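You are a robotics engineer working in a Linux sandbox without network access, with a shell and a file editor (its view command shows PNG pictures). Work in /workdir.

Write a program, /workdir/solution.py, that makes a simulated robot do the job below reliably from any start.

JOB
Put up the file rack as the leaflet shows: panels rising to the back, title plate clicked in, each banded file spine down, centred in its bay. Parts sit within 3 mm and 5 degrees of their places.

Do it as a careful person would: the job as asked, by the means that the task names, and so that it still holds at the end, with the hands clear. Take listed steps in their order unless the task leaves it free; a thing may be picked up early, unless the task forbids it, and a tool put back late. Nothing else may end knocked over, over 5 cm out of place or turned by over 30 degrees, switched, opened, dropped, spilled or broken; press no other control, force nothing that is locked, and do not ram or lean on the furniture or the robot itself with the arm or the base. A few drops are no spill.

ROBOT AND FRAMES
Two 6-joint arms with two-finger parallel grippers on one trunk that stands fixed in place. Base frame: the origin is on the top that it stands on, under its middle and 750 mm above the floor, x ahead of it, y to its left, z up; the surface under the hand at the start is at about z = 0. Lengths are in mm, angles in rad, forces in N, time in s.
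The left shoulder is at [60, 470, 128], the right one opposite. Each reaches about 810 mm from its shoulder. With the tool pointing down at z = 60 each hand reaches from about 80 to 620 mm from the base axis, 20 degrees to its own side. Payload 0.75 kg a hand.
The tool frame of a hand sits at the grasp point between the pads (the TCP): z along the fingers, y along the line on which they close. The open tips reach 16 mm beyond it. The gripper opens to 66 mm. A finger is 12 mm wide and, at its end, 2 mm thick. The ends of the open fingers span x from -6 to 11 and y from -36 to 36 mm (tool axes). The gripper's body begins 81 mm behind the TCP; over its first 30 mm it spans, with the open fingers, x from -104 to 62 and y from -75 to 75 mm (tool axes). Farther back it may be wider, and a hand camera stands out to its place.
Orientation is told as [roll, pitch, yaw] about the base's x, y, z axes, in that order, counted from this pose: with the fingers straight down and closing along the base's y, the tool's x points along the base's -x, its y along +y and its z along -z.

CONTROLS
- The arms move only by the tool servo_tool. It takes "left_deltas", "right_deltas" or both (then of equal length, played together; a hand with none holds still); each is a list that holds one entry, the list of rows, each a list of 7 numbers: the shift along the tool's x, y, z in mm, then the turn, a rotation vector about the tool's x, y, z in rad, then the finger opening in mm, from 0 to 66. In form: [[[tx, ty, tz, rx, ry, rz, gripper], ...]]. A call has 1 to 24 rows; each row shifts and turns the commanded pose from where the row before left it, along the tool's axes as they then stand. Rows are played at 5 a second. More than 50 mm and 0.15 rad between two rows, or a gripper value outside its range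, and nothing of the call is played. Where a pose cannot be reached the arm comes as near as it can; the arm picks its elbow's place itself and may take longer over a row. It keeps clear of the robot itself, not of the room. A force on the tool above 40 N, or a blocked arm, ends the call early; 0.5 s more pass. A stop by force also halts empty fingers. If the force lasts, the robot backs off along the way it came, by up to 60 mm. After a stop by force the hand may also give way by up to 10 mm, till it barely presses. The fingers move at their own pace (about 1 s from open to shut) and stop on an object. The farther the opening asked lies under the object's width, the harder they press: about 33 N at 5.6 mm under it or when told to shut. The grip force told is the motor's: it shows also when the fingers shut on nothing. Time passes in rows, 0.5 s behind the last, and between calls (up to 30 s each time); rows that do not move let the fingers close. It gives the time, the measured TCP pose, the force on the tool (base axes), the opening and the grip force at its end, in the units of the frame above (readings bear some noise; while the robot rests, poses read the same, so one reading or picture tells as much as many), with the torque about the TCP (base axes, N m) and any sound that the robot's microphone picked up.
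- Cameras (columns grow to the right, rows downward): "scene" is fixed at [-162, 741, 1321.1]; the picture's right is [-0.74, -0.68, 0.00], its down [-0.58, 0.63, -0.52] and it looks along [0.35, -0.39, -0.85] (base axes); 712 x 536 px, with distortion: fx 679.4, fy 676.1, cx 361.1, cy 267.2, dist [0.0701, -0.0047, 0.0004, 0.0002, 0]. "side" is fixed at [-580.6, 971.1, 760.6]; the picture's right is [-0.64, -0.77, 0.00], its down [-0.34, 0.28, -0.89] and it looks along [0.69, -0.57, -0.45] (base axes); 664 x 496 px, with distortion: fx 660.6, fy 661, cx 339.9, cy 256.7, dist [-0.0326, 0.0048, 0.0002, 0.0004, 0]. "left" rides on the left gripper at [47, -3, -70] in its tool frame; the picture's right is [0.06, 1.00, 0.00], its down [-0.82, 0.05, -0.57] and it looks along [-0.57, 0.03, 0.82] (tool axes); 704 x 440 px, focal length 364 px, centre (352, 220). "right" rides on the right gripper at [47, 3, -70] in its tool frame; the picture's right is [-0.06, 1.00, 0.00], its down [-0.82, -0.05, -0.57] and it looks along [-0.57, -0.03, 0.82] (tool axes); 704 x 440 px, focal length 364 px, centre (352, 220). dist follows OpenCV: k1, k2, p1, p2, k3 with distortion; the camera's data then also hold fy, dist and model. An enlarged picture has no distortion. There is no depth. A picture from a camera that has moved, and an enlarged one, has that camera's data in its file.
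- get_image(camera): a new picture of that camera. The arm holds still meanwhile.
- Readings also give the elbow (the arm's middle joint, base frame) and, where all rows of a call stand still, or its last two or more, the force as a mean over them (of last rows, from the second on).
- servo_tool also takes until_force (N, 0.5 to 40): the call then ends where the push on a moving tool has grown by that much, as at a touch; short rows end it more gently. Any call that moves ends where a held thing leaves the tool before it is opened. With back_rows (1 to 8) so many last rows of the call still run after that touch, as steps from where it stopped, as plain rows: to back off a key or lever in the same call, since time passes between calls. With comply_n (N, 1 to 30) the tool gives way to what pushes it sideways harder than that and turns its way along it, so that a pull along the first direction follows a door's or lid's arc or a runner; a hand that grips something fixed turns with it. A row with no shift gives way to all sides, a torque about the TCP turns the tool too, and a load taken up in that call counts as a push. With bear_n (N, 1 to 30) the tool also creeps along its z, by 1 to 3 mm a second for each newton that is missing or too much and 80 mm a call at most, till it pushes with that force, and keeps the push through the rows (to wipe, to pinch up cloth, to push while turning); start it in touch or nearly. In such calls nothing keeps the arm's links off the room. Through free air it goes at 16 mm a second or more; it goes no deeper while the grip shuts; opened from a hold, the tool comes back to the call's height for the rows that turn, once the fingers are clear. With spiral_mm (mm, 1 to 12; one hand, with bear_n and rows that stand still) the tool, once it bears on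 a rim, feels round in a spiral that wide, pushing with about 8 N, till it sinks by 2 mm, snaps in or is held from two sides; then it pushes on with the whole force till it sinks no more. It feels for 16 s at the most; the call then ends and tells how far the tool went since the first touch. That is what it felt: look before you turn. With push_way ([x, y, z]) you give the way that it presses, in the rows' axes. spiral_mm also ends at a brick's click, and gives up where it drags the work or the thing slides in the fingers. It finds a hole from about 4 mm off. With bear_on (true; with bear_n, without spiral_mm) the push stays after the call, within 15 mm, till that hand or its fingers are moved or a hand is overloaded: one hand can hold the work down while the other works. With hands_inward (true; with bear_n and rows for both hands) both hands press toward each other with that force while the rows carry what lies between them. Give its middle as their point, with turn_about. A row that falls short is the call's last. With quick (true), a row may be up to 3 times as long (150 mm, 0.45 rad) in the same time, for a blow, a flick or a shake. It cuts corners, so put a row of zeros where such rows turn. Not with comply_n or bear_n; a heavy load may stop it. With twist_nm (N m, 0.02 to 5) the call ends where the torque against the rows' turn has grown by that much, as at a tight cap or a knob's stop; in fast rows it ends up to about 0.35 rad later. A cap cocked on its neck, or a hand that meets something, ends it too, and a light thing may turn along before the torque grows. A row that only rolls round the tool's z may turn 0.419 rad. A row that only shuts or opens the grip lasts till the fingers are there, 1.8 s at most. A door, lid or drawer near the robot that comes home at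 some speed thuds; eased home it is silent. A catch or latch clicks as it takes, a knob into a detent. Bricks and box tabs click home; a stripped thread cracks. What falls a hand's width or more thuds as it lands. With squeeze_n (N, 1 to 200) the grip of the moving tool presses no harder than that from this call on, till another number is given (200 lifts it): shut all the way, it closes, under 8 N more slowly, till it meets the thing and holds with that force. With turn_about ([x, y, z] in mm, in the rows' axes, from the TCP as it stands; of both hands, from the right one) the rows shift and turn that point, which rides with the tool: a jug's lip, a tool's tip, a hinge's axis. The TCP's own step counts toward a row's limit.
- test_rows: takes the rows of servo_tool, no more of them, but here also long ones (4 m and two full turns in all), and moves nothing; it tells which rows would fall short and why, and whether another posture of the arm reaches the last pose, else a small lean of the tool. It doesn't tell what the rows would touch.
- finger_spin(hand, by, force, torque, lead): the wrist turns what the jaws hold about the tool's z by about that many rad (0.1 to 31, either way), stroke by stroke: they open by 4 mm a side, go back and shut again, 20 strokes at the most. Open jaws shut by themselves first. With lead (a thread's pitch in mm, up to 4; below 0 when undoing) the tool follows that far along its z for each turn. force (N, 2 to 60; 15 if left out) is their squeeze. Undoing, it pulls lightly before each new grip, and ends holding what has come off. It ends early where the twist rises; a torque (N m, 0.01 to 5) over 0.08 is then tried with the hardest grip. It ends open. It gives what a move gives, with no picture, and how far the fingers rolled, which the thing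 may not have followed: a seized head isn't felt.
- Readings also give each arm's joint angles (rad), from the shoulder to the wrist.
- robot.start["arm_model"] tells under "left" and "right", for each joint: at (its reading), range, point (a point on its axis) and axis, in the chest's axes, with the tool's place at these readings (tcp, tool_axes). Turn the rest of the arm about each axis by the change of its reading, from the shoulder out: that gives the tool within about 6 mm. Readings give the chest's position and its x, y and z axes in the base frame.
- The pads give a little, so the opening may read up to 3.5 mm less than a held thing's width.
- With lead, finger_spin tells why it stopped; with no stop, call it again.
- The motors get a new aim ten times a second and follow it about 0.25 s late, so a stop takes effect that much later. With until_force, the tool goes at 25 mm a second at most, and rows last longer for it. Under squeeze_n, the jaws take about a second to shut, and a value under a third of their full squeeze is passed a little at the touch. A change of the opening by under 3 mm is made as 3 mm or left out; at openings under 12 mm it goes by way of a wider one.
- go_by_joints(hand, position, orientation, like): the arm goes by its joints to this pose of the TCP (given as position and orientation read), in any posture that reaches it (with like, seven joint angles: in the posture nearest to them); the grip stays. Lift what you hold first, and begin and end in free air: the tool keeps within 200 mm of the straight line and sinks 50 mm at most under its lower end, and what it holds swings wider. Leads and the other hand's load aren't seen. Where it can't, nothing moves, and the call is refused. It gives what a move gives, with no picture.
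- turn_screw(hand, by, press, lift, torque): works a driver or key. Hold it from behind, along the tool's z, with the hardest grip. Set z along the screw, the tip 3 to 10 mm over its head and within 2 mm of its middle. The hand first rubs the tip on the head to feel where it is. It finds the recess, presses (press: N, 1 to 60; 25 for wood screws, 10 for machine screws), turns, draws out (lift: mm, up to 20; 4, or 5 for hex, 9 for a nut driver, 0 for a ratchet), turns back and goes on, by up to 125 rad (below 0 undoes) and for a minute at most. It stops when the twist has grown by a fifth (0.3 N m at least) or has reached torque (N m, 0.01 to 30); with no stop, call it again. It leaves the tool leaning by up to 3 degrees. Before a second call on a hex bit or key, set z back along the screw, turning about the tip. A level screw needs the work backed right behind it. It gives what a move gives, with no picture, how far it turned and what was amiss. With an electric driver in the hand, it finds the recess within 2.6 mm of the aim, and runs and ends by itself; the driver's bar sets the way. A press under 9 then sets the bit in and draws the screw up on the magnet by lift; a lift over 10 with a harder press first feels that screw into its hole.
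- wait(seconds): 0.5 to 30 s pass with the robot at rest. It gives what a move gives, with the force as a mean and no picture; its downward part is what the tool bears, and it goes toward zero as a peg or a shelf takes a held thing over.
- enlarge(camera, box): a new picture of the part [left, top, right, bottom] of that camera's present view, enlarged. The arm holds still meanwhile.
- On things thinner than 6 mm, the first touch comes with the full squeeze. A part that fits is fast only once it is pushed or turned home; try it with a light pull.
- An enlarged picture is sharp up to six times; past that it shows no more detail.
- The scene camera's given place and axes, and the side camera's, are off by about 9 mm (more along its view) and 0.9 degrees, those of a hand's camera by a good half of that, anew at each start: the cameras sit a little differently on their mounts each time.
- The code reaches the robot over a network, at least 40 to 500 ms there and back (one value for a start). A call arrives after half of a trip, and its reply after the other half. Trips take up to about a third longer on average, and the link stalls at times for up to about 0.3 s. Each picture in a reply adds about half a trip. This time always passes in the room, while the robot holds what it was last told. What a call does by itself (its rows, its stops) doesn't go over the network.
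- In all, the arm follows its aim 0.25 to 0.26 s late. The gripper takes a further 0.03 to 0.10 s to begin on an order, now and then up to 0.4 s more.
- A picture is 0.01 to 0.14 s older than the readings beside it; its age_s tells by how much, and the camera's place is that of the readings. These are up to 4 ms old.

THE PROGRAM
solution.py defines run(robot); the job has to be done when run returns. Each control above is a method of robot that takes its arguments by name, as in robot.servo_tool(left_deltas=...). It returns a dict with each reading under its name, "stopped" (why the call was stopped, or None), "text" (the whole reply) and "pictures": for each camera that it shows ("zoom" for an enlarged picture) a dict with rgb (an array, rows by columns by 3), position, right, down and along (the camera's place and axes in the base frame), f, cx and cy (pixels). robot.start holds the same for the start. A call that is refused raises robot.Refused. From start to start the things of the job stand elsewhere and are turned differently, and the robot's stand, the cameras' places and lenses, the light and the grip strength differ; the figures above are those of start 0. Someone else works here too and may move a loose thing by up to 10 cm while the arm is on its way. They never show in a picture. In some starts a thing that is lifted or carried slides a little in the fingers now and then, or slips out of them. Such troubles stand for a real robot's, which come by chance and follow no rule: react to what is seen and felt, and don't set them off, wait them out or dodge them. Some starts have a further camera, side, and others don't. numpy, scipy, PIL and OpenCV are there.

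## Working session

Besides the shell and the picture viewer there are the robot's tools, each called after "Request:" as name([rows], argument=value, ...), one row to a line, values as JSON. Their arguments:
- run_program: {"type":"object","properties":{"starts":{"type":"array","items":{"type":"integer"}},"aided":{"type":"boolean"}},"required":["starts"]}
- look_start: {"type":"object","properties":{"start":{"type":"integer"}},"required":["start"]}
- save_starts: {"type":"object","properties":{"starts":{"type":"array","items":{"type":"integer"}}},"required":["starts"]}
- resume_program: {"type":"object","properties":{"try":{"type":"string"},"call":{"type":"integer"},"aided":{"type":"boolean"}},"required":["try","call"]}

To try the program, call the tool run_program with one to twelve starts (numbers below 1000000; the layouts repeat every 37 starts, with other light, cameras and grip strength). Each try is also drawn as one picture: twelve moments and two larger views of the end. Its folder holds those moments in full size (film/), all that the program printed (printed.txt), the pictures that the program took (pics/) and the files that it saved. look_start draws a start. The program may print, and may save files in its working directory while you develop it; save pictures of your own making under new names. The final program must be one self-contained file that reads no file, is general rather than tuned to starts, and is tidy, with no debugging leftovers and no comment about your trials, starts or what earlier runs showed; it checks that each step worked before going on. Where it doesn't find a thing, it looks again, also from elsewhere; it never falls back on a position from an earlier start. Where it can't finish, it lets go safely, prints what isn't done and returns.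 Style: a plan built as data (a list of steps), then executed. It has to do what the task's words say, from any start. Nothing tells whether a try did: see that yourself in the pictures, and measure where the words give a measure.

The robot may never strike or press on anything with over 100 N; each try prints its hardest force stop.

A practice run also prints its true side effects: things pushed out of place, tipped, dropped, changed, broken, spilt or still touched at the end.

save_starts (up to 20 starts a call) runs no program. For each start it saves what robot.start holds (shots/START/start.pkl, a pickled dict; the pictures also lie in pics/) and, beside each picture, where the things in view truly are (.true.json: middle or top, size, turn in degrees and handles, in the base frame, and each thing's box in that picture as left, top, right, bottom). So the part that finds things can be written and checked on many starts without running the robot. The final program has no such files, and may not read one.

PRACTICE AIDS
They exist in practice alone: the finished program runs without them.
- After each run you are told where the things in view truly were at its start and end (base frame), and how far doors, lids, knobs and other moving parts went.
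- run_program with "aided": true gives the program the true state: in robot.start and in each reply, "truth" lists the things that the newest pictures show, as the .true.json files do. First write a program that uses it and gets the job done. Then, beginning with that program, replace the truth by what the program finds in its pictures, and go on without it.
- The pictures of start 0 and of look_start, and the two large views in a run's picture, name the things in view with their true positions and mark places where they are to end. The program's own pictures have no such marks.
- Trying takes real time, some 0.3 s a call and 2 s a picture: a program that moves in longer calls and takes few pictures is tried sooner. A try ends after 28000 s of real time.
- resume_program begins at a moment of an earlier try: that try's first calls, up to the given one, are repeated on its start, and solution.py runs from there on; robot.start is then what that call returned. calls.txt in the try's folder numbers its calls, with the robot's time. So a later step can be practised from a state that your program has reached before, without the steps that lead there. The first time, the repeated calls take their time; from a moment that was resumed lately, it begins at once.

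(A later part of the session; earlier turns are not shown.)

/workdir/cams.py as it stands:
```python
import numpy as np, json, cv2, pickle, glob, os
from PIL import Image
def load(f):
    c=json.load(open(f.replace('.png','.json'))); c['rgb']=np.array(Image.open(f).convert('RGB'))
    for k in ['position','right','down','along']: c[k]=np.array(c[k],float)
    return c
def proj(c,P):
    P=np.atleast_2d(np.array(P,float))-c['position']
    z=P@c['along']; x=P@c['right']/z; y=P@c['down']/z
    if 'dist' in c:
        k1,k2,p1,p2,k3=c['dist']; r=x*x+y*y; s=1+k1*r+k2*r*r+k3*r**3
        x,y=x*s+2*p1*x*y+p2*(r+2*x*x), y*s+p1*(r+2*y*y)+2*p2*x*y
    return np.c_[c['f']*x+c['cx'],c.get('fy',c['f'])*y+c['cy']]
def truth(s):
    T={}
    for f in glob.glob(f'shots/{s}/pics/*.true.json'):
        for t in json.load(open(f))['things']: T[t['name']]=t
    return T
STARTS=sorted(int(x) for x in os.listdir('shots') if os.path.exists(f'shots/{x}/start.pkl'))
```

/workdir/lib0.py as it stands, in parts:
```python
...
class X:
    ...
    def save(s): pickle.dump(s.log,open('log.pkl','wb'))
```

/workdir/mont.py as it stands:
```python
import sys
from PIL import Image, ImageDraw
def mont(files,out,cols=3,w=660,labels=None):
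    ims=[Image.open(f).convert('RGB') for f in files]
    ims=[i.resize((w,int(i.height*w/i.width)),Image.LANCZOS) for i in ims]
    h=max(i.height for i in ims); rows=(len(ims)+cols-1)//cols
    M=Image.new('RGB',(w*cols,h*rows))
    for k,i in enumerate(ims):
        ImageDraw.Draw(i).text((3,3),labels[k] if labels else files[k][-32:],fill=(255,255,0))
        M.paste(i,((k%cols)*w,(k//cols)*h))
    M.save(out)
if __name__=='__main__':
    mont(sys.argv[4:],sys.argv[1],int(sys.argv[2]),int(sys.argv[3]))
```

Request:
run_program(starts=[2], aided=true)

```text
start 2: the program ran to its end; ended at 58 s after 72 calls; force stops 0; side effects: rack panel2 is still touched; picture: runs/005_start2/film.png
truly, at the start (base frame, mm): slotted rack base middle [320.0, 210.0, 14.0], turned -90.0 degrees; lowest rack panel middle [345.0, 486.0, 50.0], turned -90.0 degrees; low rack panel middle [345.0, 618.0, 60.0], turned -90.0 degrees; medium rack panel middle [345.0, 442.0, 70.0], turned -90.0 degrees; tall rack panel middle [345.0, 574.0, 80.0], turned -90.0 degrees; tallest rack panel middle [345.0, 536.0, 90.0], turned -90.0 degrees; blue banded file middle [381.0, -107.0, 126.0], turned -86.0 degrees; orange banded file middle [374.0, 1.0, 126.0], turned -86.0 degrees; purple banded file middle [385.0, -161.0, 126.0], turned -86.0 degrees; yellow banded file middle [378.0, -53.0, 126.0], turned -86.0 degrees; title plate middle [220.0, 530.0, 25.0], turned -90.0 degrees; dusting cloth middle [333.0, -418.0, 83.0], its own corners [[461.0, -401.0, 75.0], [450.0, -387.0, 80.0], [452.0, -384.0, 86.0], [452.0, -410.0, 91.0]], 27% lying open; black-spined folder cover middle [411.0, -442.0, 63.0], turned to -0.0 degrees (shut 0.0, open 182.0); sky-blue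 folder cover middle [433.0, -441.0, 71.0], turned to -0.0 degrees (shut 0.0, open 182.0); video adapter box flap middle [319.0, -672.0, 118.0], turned to 0.0 degrees (shut 0.0, open 165.0); sky-blue folder middle [439.0, -428.0, 68.0], turned -98.0 degrees
truly, at the end (base frame, mm): slotted rack base middle [320.0, 210.0, 14.0], turned -90.0 degrees; lowest rack panel middle [345.0, 486.0, 50.0], turned -90.0 degrees; low rack panel middle [345.0, 618.0, 60.0], turned -90.0 degrees; medium rack panel middle [319.0, 208.0, 165.0], turned -135.0 degrees; tall rack panel middle [345.0, 574.0, 80.0], turned -90.0 degrees; tallest rack panel middle [345.0, 536.0, 90.0], turned -90.0 degrees; blue banded file middle [381.0, -107.0, 126.0], turned -86.0 degrees; orange banded file middle [374.0, 1.0, 126.0], turned -86.0 degrees; purple banded file middle [385.0, -161.0, 126.0], turned -86.0 degrees; yellow banded file middle [378.0, -53.0, 126.0], turned -86.0 degrees; title plate middle [220.0, 530.0, 25.0], turned -90.0 degrees; dusting cloth middle [333.0, -418.0, 83.0], its own corners [[461.0, -401.0, 75.0], [450.0, -387.0, 80.0], [452.0, -384.0, 86.0], [452.0, -410.0, 91.0]], 27% lying open; black-spined folder cover middle [411.0, -442.0, 63.0], turned to -0.0 degrees (shut 0.0, open 182.0); sky-blue folder cover middle [433.0, -441.0, 71.0], turned to -0.0 degrees (shut 0.0, open 182.0); video adapter box flap middle [319.0, -672.0, 118.0], turned to 0.0 degrees (shut 0.0, open 165.0); sky-blue folder middle [439.0, -428.0, 68.0], turned -98.0 degrees
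truly, parts that move: black-spined folder cover turns from 0 (shut) to 182 (open) degrees: -0 at the start, -0 to -0 on the way, -0 at the end; sky-blue folder cover turns from 0 (shut) to 182 (open) degrees: -0 at the start, -0 to -0 on the way, -0 at the end; video adapter box flap turns from 0 (shut) to 165 (open) degrees: 0 at the start, 0 to 0 on the way, 0 at the end; stationery drawer slides from 0 (shut) to 270 (open) mm: 0 at the start, 0 to 0 on the way, 0 at the end
 [-0.6, -0.3, -4.4] T [-0.1, -0.17, 0.03] gap 65.9 0.1 q [0.705, -0.04, 0.0, 1.775, 0.194, 1.272, 2.231] None []
#43 cmd [390. 200. 200.] [ 0. 15. 90.] t 34.3 left [386.5, 202.4, 199.2] [-0.3 14.4 89.9] F [-6.9, 4.4, -3.8] T [-0.06, -0.19, 0.04] gap 65.9 0.2 q [0.59, 0.113, 0.0, 1.546, 0.211, 1.342, 2.124] None []
#45 cmd [390. 200. 200.] [ 0.  0. 90.] t 35.5 left [389.7, 201.6, 200.0] [-0.1  0.2 90.2] F [-6.1, 5.8, -4.0] T [-0.14, -0.12, 0.02] gap 65.9 0.1 q [0.682, 0.222, 0.0, 1.375, 0.002, 1.539, 2.255] None []
#47 cmd [280. 210. 200.] [ 0. 25.  0.] t 38.9 left [285.1, 207.9, 192.0] [ 1.1 25.2  1.1] F [7.1, -5.1, 1.4] T [-0.08, -0.19, 0.09] gap 65.9 0.1 q [0.707, 0.173, 0.0, 1.534, 0.278, 1.778, 0.73] None []
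#49 cmd [345. 442. 230.] [0. 0. 0.] t 41.1 left [346.9, 439.8, 226.9] [-0.1  1.2  0. ] F [7.3, -1.1, 2.8] T [-0.03, 0.2, 0.01] gap 30.0 0.0 q [0.103, -0.218, 0.0, 1.813, 0.003, 1.567, 0.101] None []
#51 cmd [345. 442. 120.] [0. 0. 0.] t 43.1 left [345.8, 441.4, 125.8] [-0.1 -0.7  0.1] F [1.2, -0.5, 3.5] T [0.0, 0.23, 0.02] gap 30.0 0.1 q [0.099, -0.178, 0.0, 2.119, 0.002, 1.19, 0.099] None []
#53 cmd [345. 442. 120.] [0. 0. 0.] t 44.6 left [345.8, 442.1, 124.8] [ 0.  -0.7  0. ] F [-0.6, 1.0, 7.4] T [0.14, 0.17, -0.03] gap 5.2 32.7 q [0.099, -0.178, 0.0, 2.121, -0.002, 1.187, 0.098] None []
   TRUE medium rack panel [345.0, 441.0, 70.0] -90.0 0 [5.0, 135.0]
#55 cmd [345. 442. 280.] [0. 0. 0.] t 47.0 left [345.1, 441.7, 272.5] [0.1 1.2 0. ] F [-1.4, 0.2, -5.1] T [-0.02, -0.17, 0.0] gap 5.0 33.2 q [0.099, -0.218, 0.0, 1.662, 0.0, 1.719, 0.098] None []
   TRUE medium rack panel [345.0, 439.0, 218.0] -90.0 1 [153.0, 284.0]
#57 cmd [320. 210. 220.] [  0.   0. -90.] t 50.3 left [318.4, 213.9, 219.7] [ -0.2   0.9 -89.4] F [-5.5, 5.2, -3.4] T [0.23, 0.14, 0.02] gap 5.0 32.9 q [0.785, 0.024, 0.0, 1.571, -0.009, 1.562, -0.775] None []
   TRUE medium rack panel [316.0, 211.0, 164.0] -180.0 1 [98.0, 231.0]
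#63 cmd [320. 210. 220.] [   0.    0. -140.] t 53.3 left [319.5, 211.2, 219.9] [  -0.2    0.6 -139.6] F [-4.4, 4.7, -4.0] T [-0.08, -0.08, -0.03] gap 5.0 33.4 q [0.789, 0.026, 0.0, 1.567, -0.01, 1.552, -1.646] None []
   TRUE medium rack panel [318.0, 209.0, 165.0] 130.0 2 [98.0, 231.0]
#67 cmd [320. 210. 220.] [  0.   0. -45.] t 57.1 left [319.9, 210.9, 219.9] [  0.6   0.1 -45.2] F [0.6, -0.2, 1.7] T [0.17, 0.12, -0.02] gap 5.0 33.0 q [0.789, 0.026, 0.0, 1.566, -0.01, 1.552, 0.0] None []
   TRUE medium rack panel [319.0, 208.0, 165.0] -135.0 1 [98.0, 232.0]
```

```bash
cd /workdir; P=runs/005_start2/pics; ls runs/005_start2 $P | grep -v json | tr '\n' ' '; python3 mont.py m.png 3 660 $P/{003,004,005,008,010,011}_*.png;  python3 mont.py m2.png 3 660 $P/{059,060,061,062,065,066,069,070,071}_*.png
```

```text
runs/005_start2: calls.txt film film.png log.pkl pics printed.txt solution.py  runs/005_start2/pics: 000_left.png 000_right.png 000_scene.png 000_side.png 002_left.png 003_zoom.png 004_zoom.png 005_zoom.png 007_left.png 008_zoom.png 011_left.png 012_zoom.png 015_left.png 018_left.png 020_left.png 021_zoom.png 023_left.png 024_zoom.png 026_left.png 029_left.png 031_left.png 034_left.png 036_left.png 038_left.png 040_left.png 043_left.png 045_left.png 047_left.png 050_left.png 052_left.png 054_left.png 057_left.png 059_left.png 061_left.png 064_left.png 066_left.png 067_zoom.png 068_zoom.png 069_zoom.png 070_zoom.png 073_left.png 074_zoom.png 075_zoom.png 077_left.png 078_zoom.png 079_zoom.png 080_zoom.png 081_zoom.png Traceback (most recent call last):
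  File "/workdir/mont.py", line 13, in <module>
    mont(sys.argv[4:],sys.argv[1],int(sys.argv[2]),int(sys.argv[3]))
    ~~~~^^^^^^^^^^^^^^^^^^^^^^^^^^^^^^^^^^^^^^^^^^^^^^^^^^^^^^^^^^^^
  File "/workdir/mont.py", line 4, in mont
    ims=[Image.open(f).convert('RGB') for f in files]
         ~~~~~~~~~~^^^
    fp = builtins.open(filename, "rb")
FileNotFoundError: [Errno 2] No such file or directory: 'runs/005_start2/pics/010_*.png'
Traceback (most recent call last):
  File "/workdir/mont.py", line 13, in <module>
    mont(sys.argv[4:],sys.argv[1],int(sys.argv[2]),int(sys.argv[3]))
    ~~~~^^^^^^^^^^^^^^^^^^^^^^^^^^^^^^^^^^^^^^^^^^^^^^^^^^^^^^^^^^^^
  File "/workdir/mont.py", line 4, in mont
    ims=[Image.open(f).convert('RGB') for f in files]
         ~~~~~~~~~~^^^
FileNotFoundError: [Errno 2] No such file or directory: 'runs/005_start2/pics/060_*.png'
```

View /workdir/m.png

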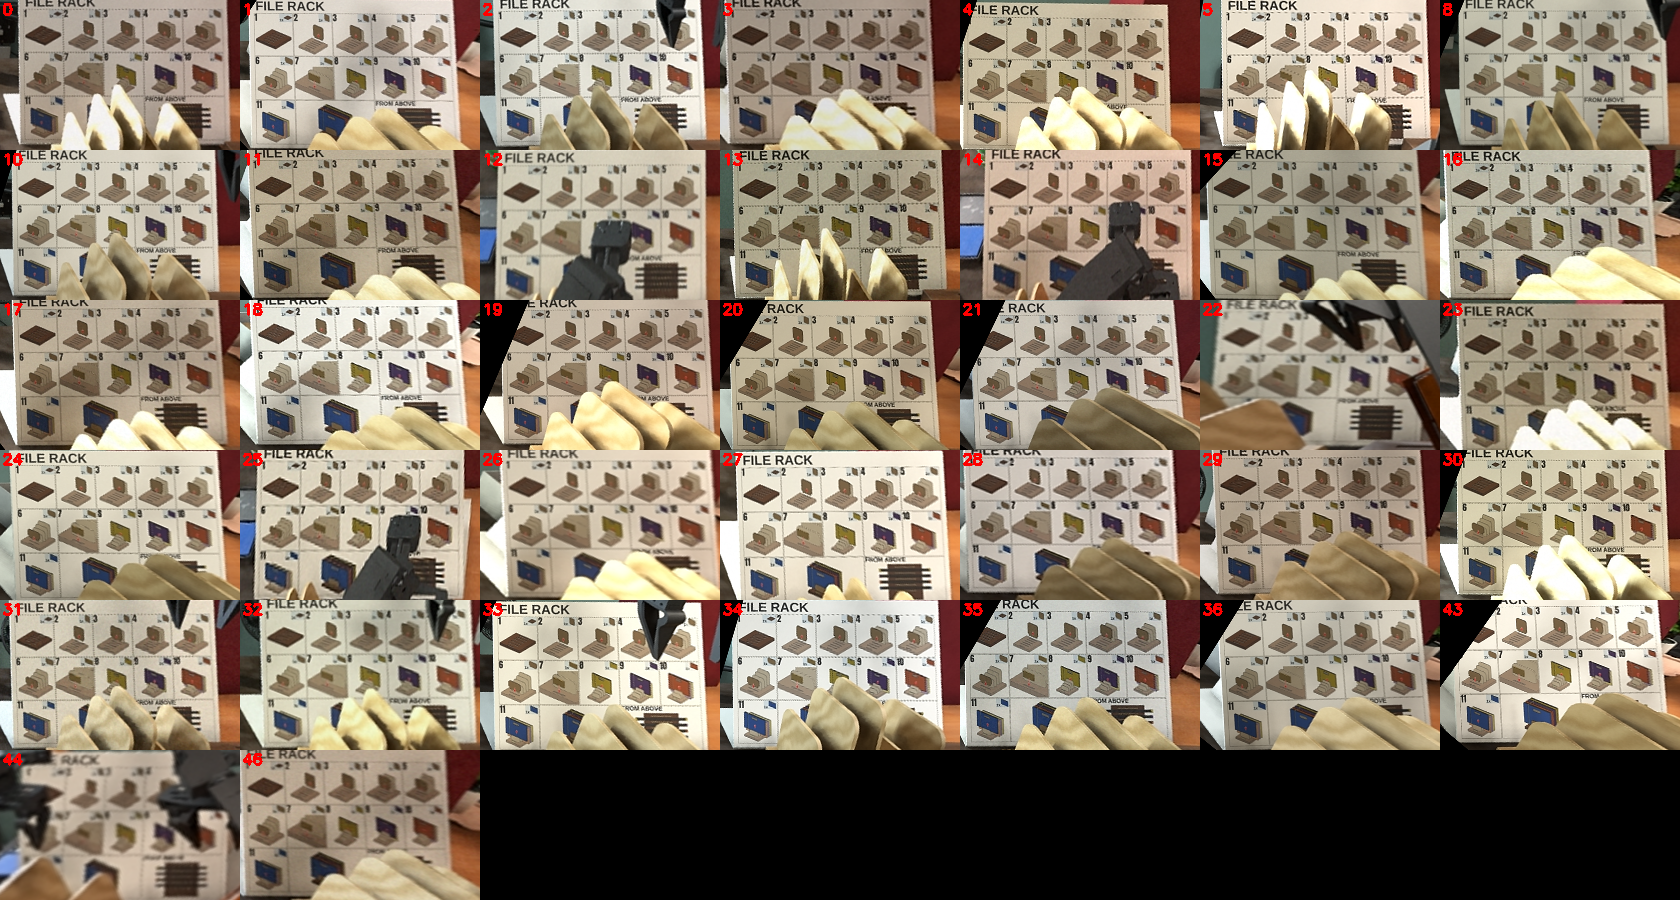

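View /workdir/m2.png

```text
The path /workdir/m2.png does not exist. Please provide a valid path.
```

```bash
cd /workdir; P=runs/005_start2/pics; python3 mont.py m.png 3 600 $P/{003,004,005,012,021,024}_*.png && python3 mont.py m2.png 3 600 $P/{066,067,068,069,075,078,079,080,081}_*.png
```

```text
(no output)
```

View /workdir/m.png

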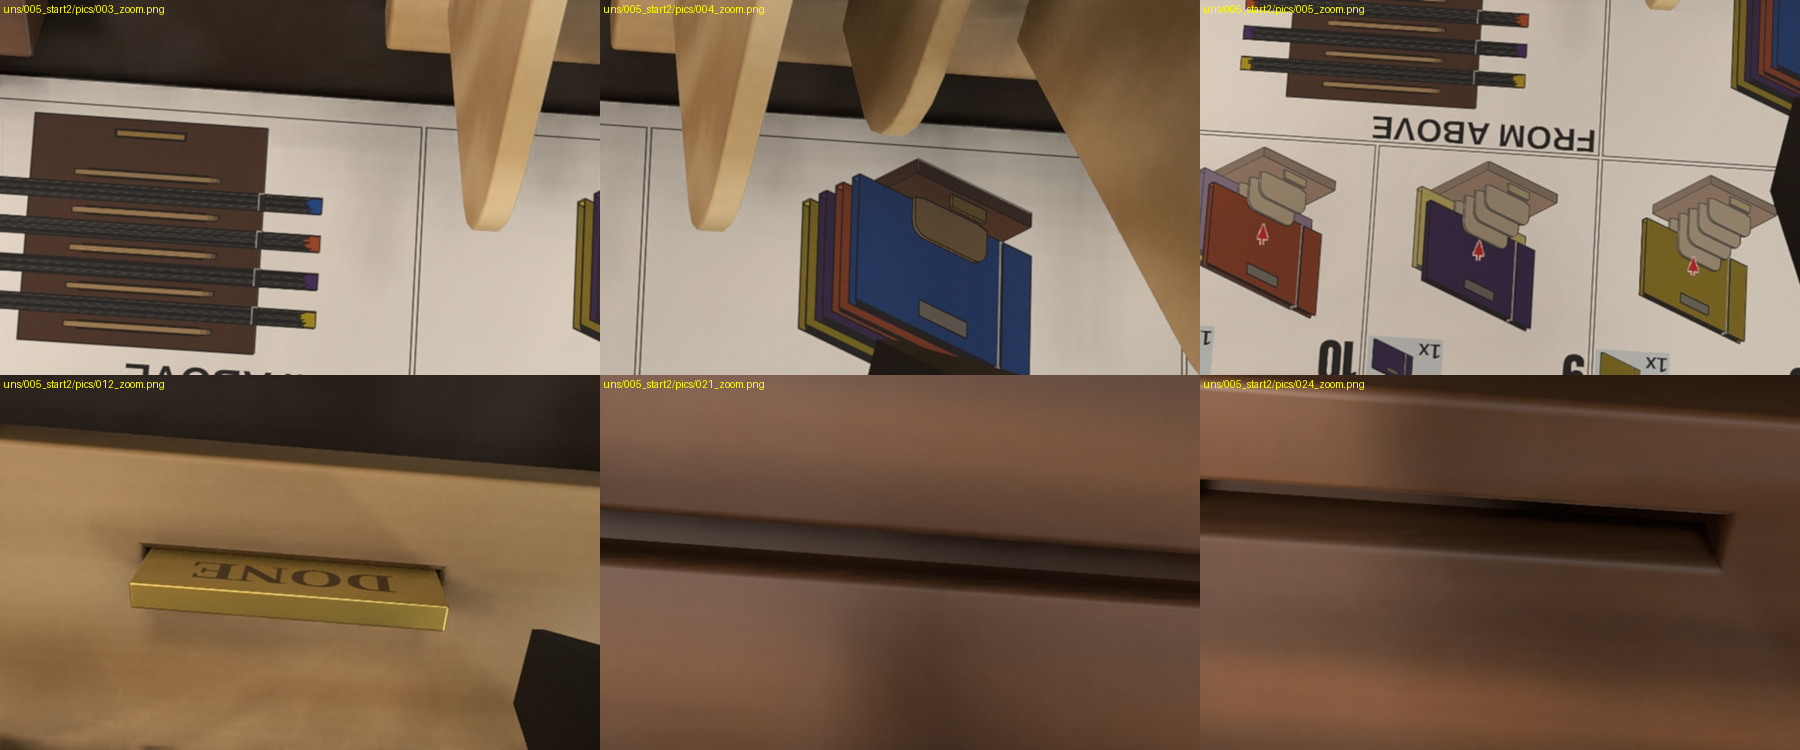

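View /workdir/m2.png

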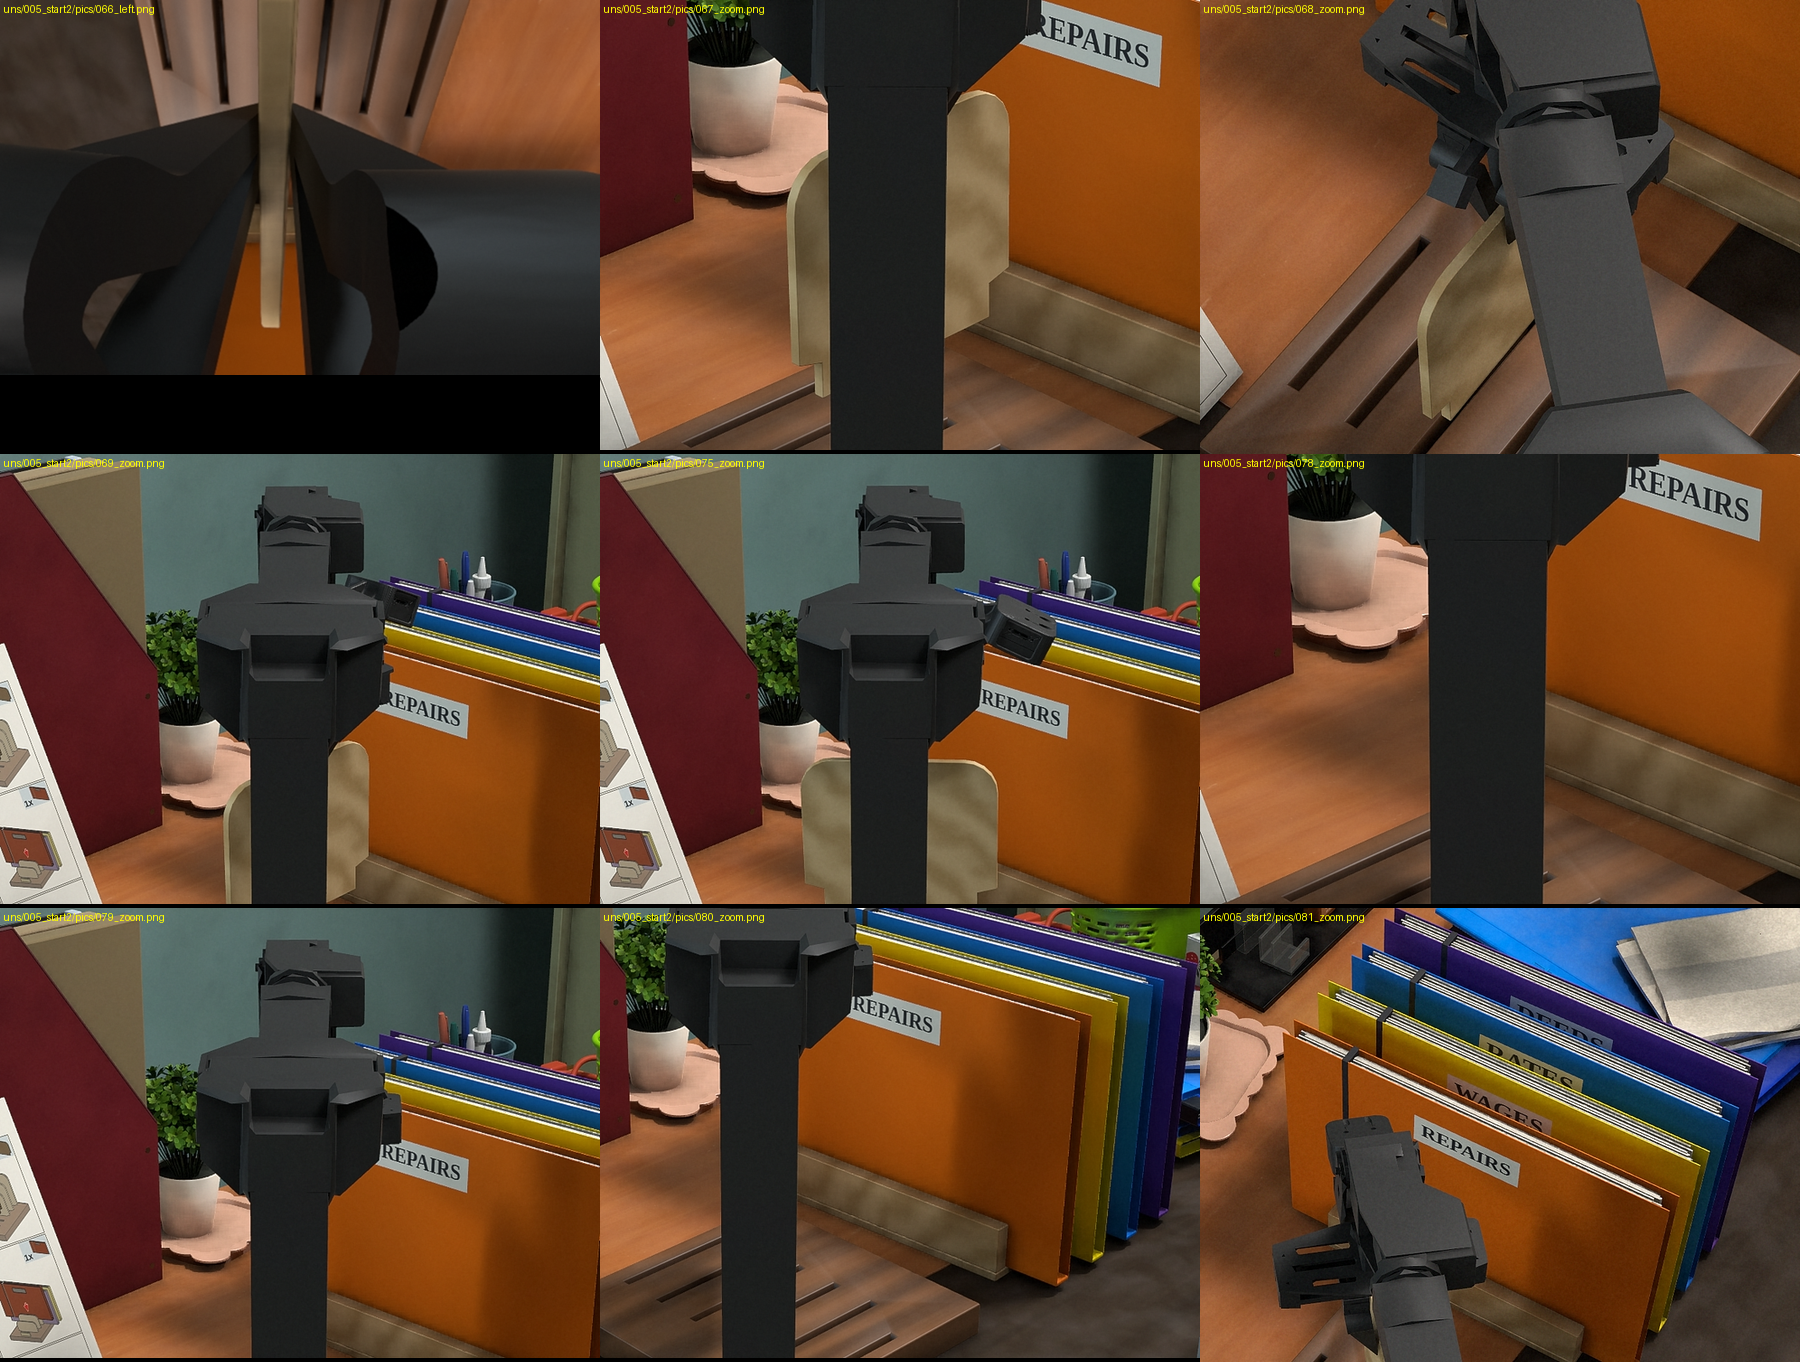

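```bash
cd /workdir; P=runs/005_start2/pics; python3 mont.py m.png 3 660 $P/{018,020,023,026,031,034,038,045,047}_*.png; cat > t.py <<'E'
from cams import *
out=[]
for n in ['018','026','047','050']:
    c=load(f'runs/005_start2/pics/{n}_left.png')
    u,v=np.meshgrid(np.arange(360,60,-0.6),np.arange(470,170,-0.6))
    uv=proj(c,np.c_[v.ravel(),u.ravel(),np.full(u.size,28)]).astype(np.float32).reshape(*u.shape,2)
    t=cv2.remap(c['rgb'],uv[...,0],uv[...,1],cv2.INTER_CUBIC)
    cv2.rectangle(t,(50,50),(450,450),(0,255,0)); out.append(t)
Image.fromarray(np.hstack(out)).save('m2.png')
E
python3 t.py
```

```text
(no output)
```

View /workdir/m.png

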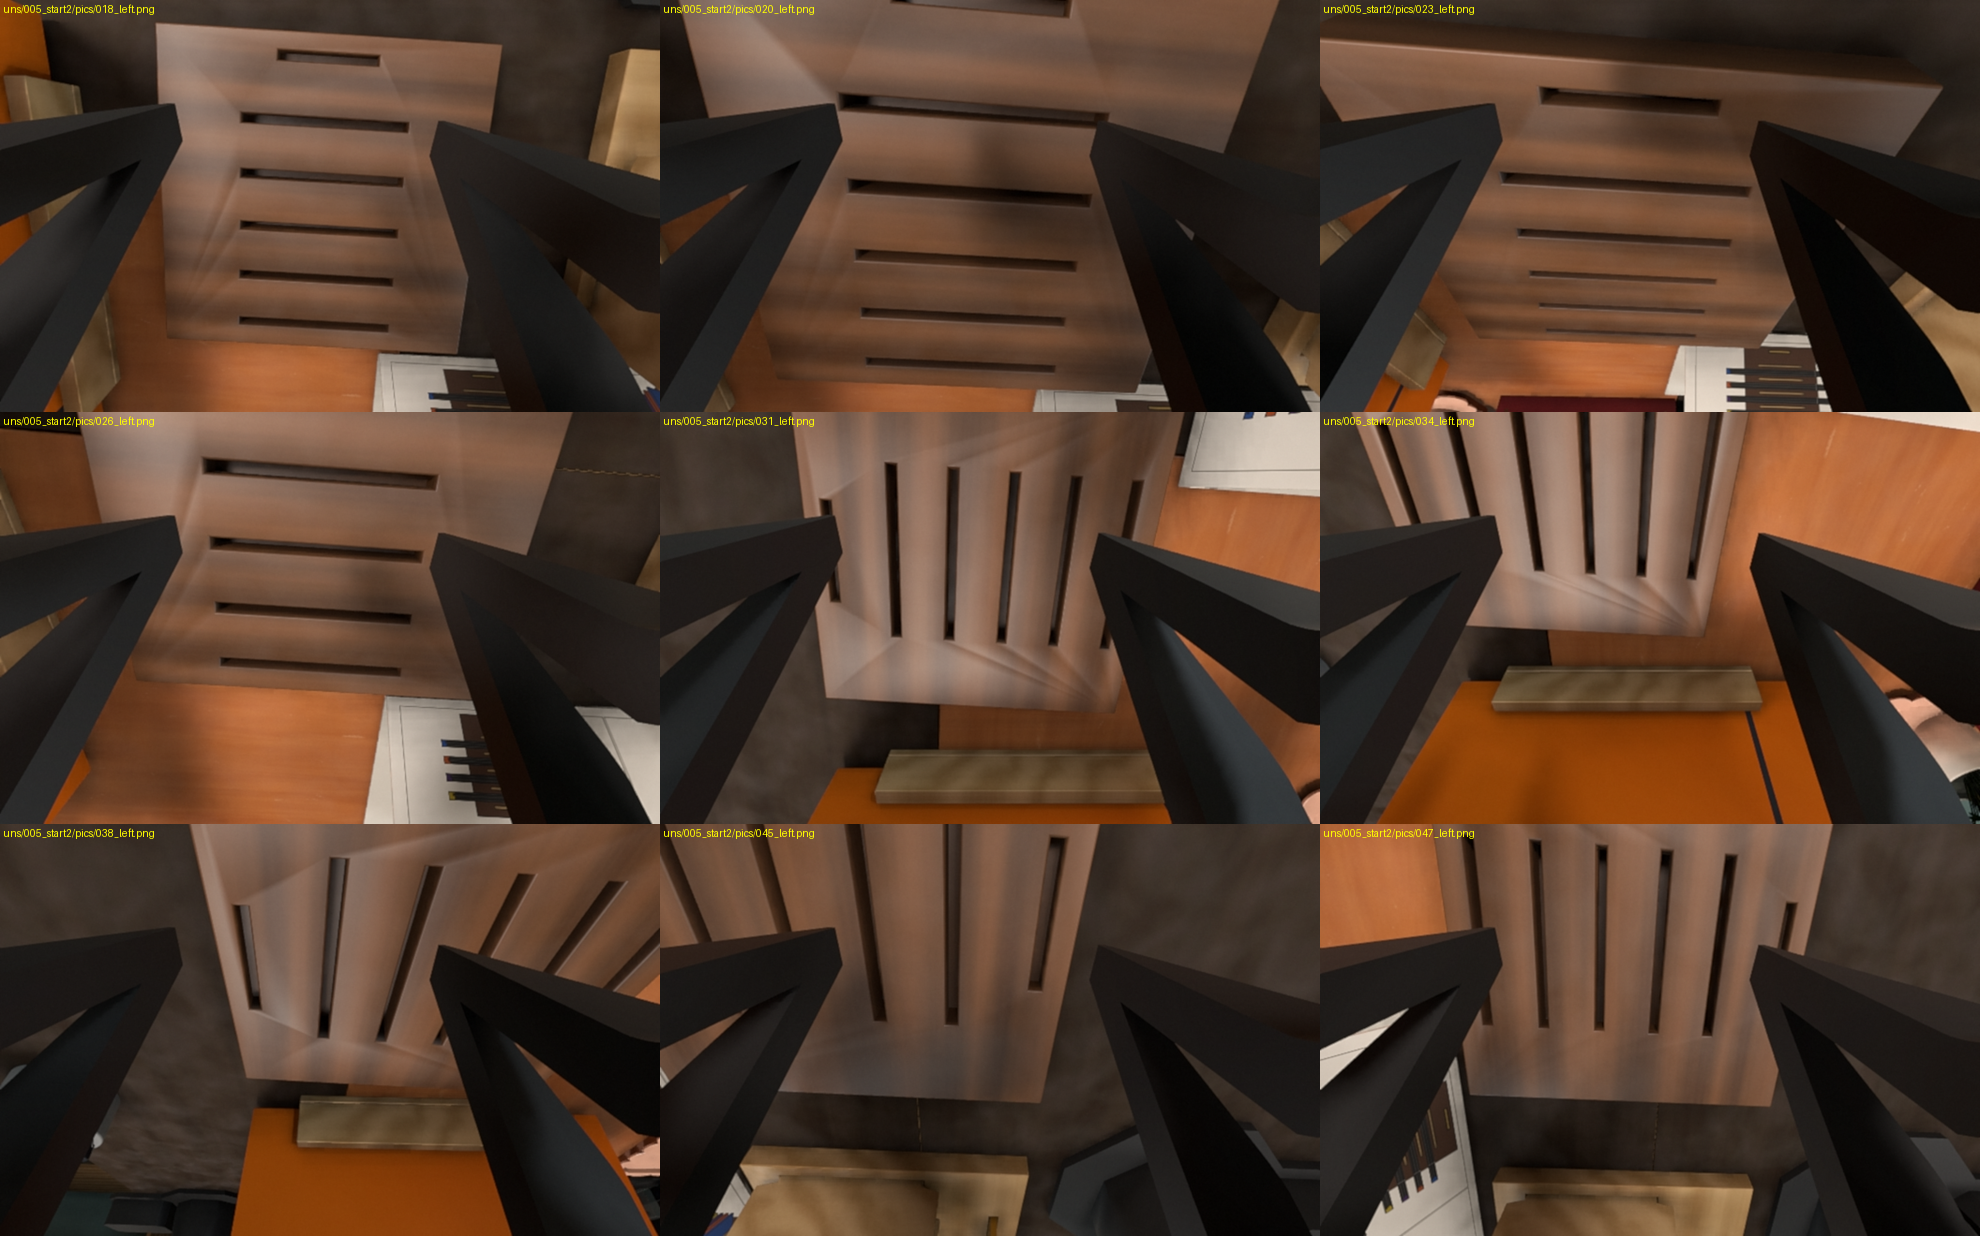

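View /workdir/m2.png

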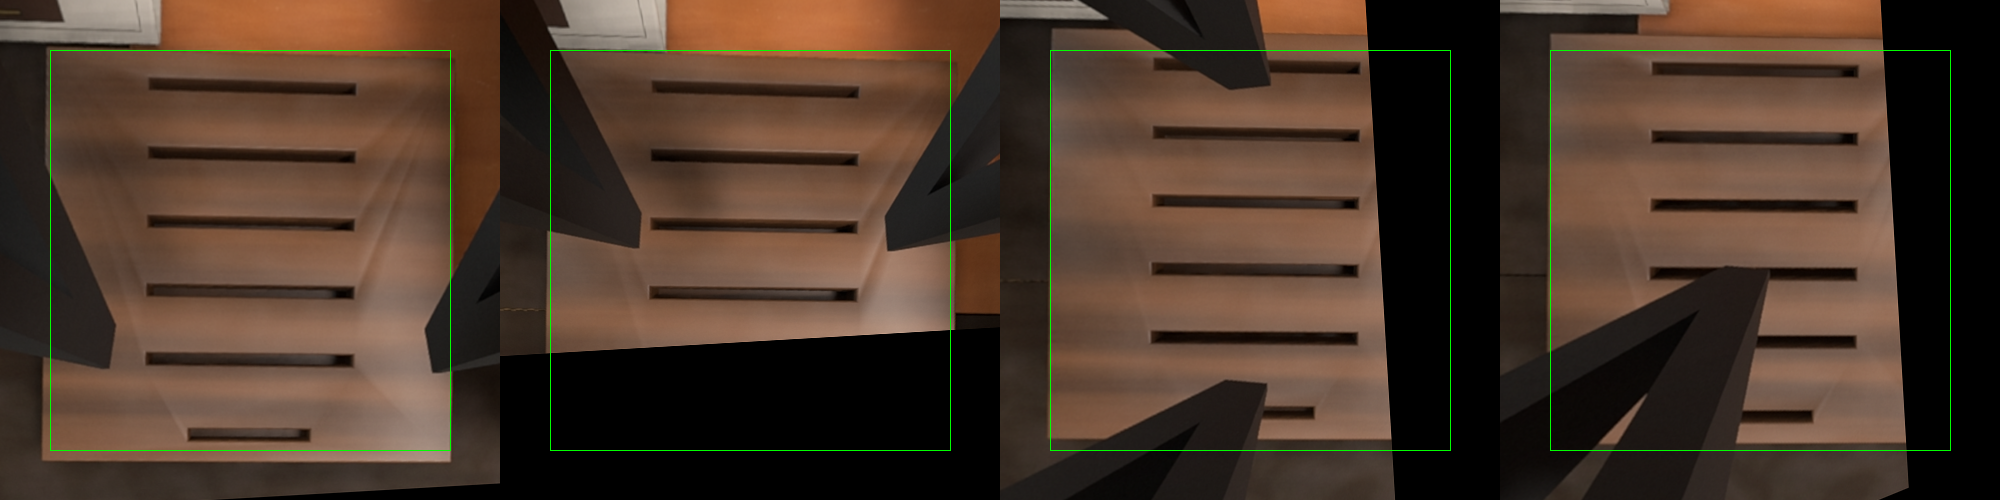

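```bash
cd /workdir; cat > vis0.py <<'E'
import numpy as np, cv2, pickle, glob
from scipy.spatial.transform import Rotation as Rot
from scipy.optimize import least_squares
from scipy.ndimage import gaussian_filter1d
from cams import *
from lib0 import *
def T_of(R,p):
    T=np.eye(4);T[:3,:3]=R;T[:3,3]=p;return T
def expT(v): return T_of(Rot.from_rotvec(v[3:6]).as_matrix(),v[:3])
def logT(T): return np.r_[T[:3,3],Rot.from_matrix(T[:3,:3]).as_rotvec()]
inv=np.linalg.inv
def camT(c):
    U,_,V=np.linalg.svd(np.c_[c['right'],c['down'],c['along']]); return T_of(U@V,c['position'])
def px(c,Tc,P):
    Q=(P-Tc[:3,3])@Tc[:3,:3]
    return np.c_[c['f']*Q[:,0]/Q[:,2]+c['cx']-.5,c['f']*Q[:,1]/Q[:,2]+c['cy']-.5]
def rect(cx,cy,hx,hy,z,pol,step=6,trim=2):
    """points, directions, outward normals"""
    o=[]
    for n,d,a,b in (((1,0),(0,1),hx,hy),((-1,0),(0,1),hx,hy),((0,1),(1,0),hy,hx),((0,-1),(1,0),hy,hx)):
        k=max(3,int(2*b/step))
        for t in np.linspace(-b+trim,b-trim,k):
            o.append([cx+n[0]*a+d[0]*t,cy+n[1]*a+d[1]*t,z,*d,0,*n,0,pol])
    return np.array(o)
def base_model(g):
    return np.vstack([rect(g[0]-g[1]*i,0,g[2]/2,g[3]/2,28,1) for i in range(5)]+[rect(g[4],0,g[5]/2,g[6]/2,28,1),rect(0,0,g[7],g[7],28,0,8,6)])
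G0=np.array([100,40,8,122,-105,8,72,120.])
def search(c,Tc,M,rng):
    if 'lg' not in c: c['lg']=np.log(c['rgb'].astype(np.float32)+12)
    uv=px(c,Tc,M[:,:3]); t=px(c,Tc,M[:,:3]+M[:,3:6]*.1)-uv; t/=np.linalg.norm(t,axis=1)[:,None]
    n=np.c_[-t[:,1],t[:,0]]; n*=np.sign(((px(c,Tc,M[:,:3]+M[:,6:9]*.1)-uv)*n).sum(1))[:,None]
    s=np.arange(-rng-2,rng+2.01,.5)
    prof=0
    for a in (-1.5,0,1.5):
        q=(uv[:,None]+n[:,None]*s[None,:,None]+t[:,None]*a).astype(np.float32)
        prof=prof+cv2.remap(c['rgb'].astype(np.float32),q[...,0],q[...,1],cv2.INTER_LINEAR,borderMode=cv2.BORDER_REPLICATE)/3
    g=gaussian_filter1d(prof,1.6,axis=1,order=1)*2
    e=np.where(M[:,9:10]!=0,g.mean(2)*M[:,9:10],np.linalg.norm(g,axis=2)/1.7)
    k=np.argmax((e*np.exp(-.5*(s/rng)**2))[:,4:-4],1)+4; i=np.arange(len(k))
    a,b,d=e[i,k-1],e[i,k],e[i,k+1]; pk=(b>=a-.3)&(b>=d-.3)
    off=s[k]+.25*np.clip((a-d)/np.minimum(a-2*b+d,-1e-6),-2,2)
    H,W=c['rgb'].shape[:2]
    inner=prof[i,np.clip(k+np.where(M[:,9]!=0,5,-5),0,len(s)-1)]
    wood=(inner[:,0]>inner[:,2]*1.12)&(inner[:,0]>55)
    ok=pk&(b>2)&(uv[:,0]>3)&(uv[:,0]<W-4)&(uv[:,1]>3)&(uv[:,1]<H-4)&wood
    return uv+n*off[:,None],n,ok
def fit(c,Tc,M,To,rngs=(14,9,6,4,3,2,2)):
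    Tc=inv(To)@Tc
    for rng in rngs:
        q,n,ok=search(c,Tc,M,rng)
        f=lambda v:np.r_[((px(c,Tc@expT(v),M[ok,:3])-q[ok])*n[ok]).sum(1),v[:3]*.01,v[3:]*2]
        r=least_squares(f,np.zeros(6),loss='cauchy',f_scale=rng/6,x_scale=[1,1,1,.005,.005,.005]); Tc=Tc@expT(r.x)
    return To@Tc,(q,n,ok),r.fun[:-6]
def coarse(c,Tc,M,To):
    g=cv2.cvtColor(c['rgb'],cv2.COLOR_RGB2GRAY).astype(np.float32)
    bh=cv2.morphologyEx(g,cv2.MORPH_BLACKHAT,np.ones((25,25)))/(cv2.blur(g,(31,31))+30); bh=cv2.GaussianBlur(bh,(0,0),2)
    P=np.array([[100-40*i,y,28] for i in range(5) for y in np.linspace(-58,58,15)]+[[-105,y,28] for y in np.linspace(-33,33,9)])
    N=np.array([[100-40*i,y,28] for i in range(5) for y in (-80,-72,-66,66,72,80)])
    best=(-1,)
    Tc=inv(To)@Tc
    for dx in np.arange(-18,19,2):
        for dy in np.arange(-18,19,3):
            for a in (-.04,0,.04):
                T=expT([dx,dy,0,0,0,a])@Tc
                sc=0
                for Q,w in ((P,1),(N,-1)):
                    uv=px(c,T,Q).astype(np.float32); sc+=w*cv2.remap(bh,uv[:,:1],uv[:,1:],cv2.INTER_LINEAR).sum()
                if sc>best[0]: best=(sc,T)
    return To@best[1]
def runpics(d):
    log=pickle.load(open(d+'/log.pkl','rb'))
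    fs=sorted(f for f in glob.glob(d+'/pics/*.png') if '/000_' not in f)
    L=[l for l in log if l['name'] in('get_image','enlarge')]
    assert len(L)==len(fs),(len(L),len(fs))
    return list(zip(fs,L)),log
E
cat > t.py <<'E'
from vis0 import *
np.set_printoptions(precision=2,suppress=True,linewidth=200)
pics,log=runpics('runs/005_start2')
To=T_of(np.eye(3),[320,210,0]); M=base_model(G0); D=[]
for f,l in pics:
    n=int(f.split('/')[-1][:3])
    if 'left' not in f or not (15<=n<=54): continue
    c=load(f); Tc=camT(c)
    T,(q,nn,ok),res=fit(c,coarse(c,Tc,M,To),M,To,(8,6,4,3,2,2))
    e=logT(inv(Tc)@T); print(n,ok.sum(),'%.2f'%np.median(abs(res)),e[:3],np.degrees(e[3:]))
    D.append((c,T,q,nn,ok,l))
def f(v):
    M=base_model(np.r_[v[:7],120]) 
    return np.concatenate([((px(c,inv(To)@T@expT(v[7+6*i:13+6*i]),M[ok,:3])-q[ok])*nn[ok]).sum(1) for i,(c,T,q,nn,ok,l) in enumerate(D)])
import vis0
M0=base_model(G0)
def bm(g):
    # linear in g with fixed sample counts
    return M0+sum((base_model(G0+np.eye(8)[i]*1e-3)-M0)*1e3*(g[i]-G0[i]) for i in range(8))
dM=[(base_model(G0+np.eye(8)[i]*1e-3)-M0)*1e3 for i in range(8)]
base_model=lambda g:M0+sum(dM[i]*(g[i]-G0[i]) for i in range(8))
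r=least_squares(f,np.r_[G0[:7],np.zeros(6*len(D))],loss='cauchy',f_scale=.4,x_scale='jac',max_nfev=30)
print(r.x[:7],np.median(abs(r.fun)))
pickle.dump([(T,l,camT(c)) for c,T,q,nn,ok,l in D],open('d2.pkl','wb'))
E
python3 t.py
```

```text
15 315 0.23 [5.76 6.06 6.22] [ 0.58 -1.32 -0.74]
18 293 0.23 [5.96 5.08 6.47] [ 0.31 -1.38 -0.86]
20 225 0.20 [5.84 3.48 6.51] [ 0.06 -0.9  -1.21]
23 271 0.26 [6.61 2.34 5.51] [ 0.59 -0.32 -1.05]
26 183 0.26 [6.38 4.39 6.69] [ 0.22 -1.11 -1.16]
29 238 0.26 [5.63 2.1  7.94] [-1.26 -1.34 -0.95]
31 251 0.22 [3.52 3.12 8.87] [-1.72 -0.46 -0.38]
34 187 0.25 [ 5.62 -5.98  3.22] [-2.17 -0.21 -0.67]
36 219 0.20 [4.54 4.09 7.9 ] [-1.71  0.59 -0.32]
38 194 0.25 [3.71 5.83 7.19] [-1.13  0.58 -0.78]
40 157 0.13 [3.27 3.65 6.74] [-1.38 -0.16 -1.02]
43 274 0.30 [5.32 3.83 6.35] [ 0.27 -0.89 -1.18]
45 133 0.21 [8.09 6.37 7.31] [ 1.14  0.76 -0.24]
47 239 0.28 [7.17 6.64 6.25] [ 1.18  0.33 -0.49]
50 231 0.27 [7.23 7.08 6.25] [ 1.25  0.09 -0.59]
52 188 0.30 [7.32 7.17 6.94] [ 1.36  0.28 -0.14]
54 306 0.23 [6.45 4.78 6.71] [ 0.22 -1.5  -1.02]
[  99.91   40.06    7.58  121.61 -104.49    7.83   71.89] 0.18078835206903793
```

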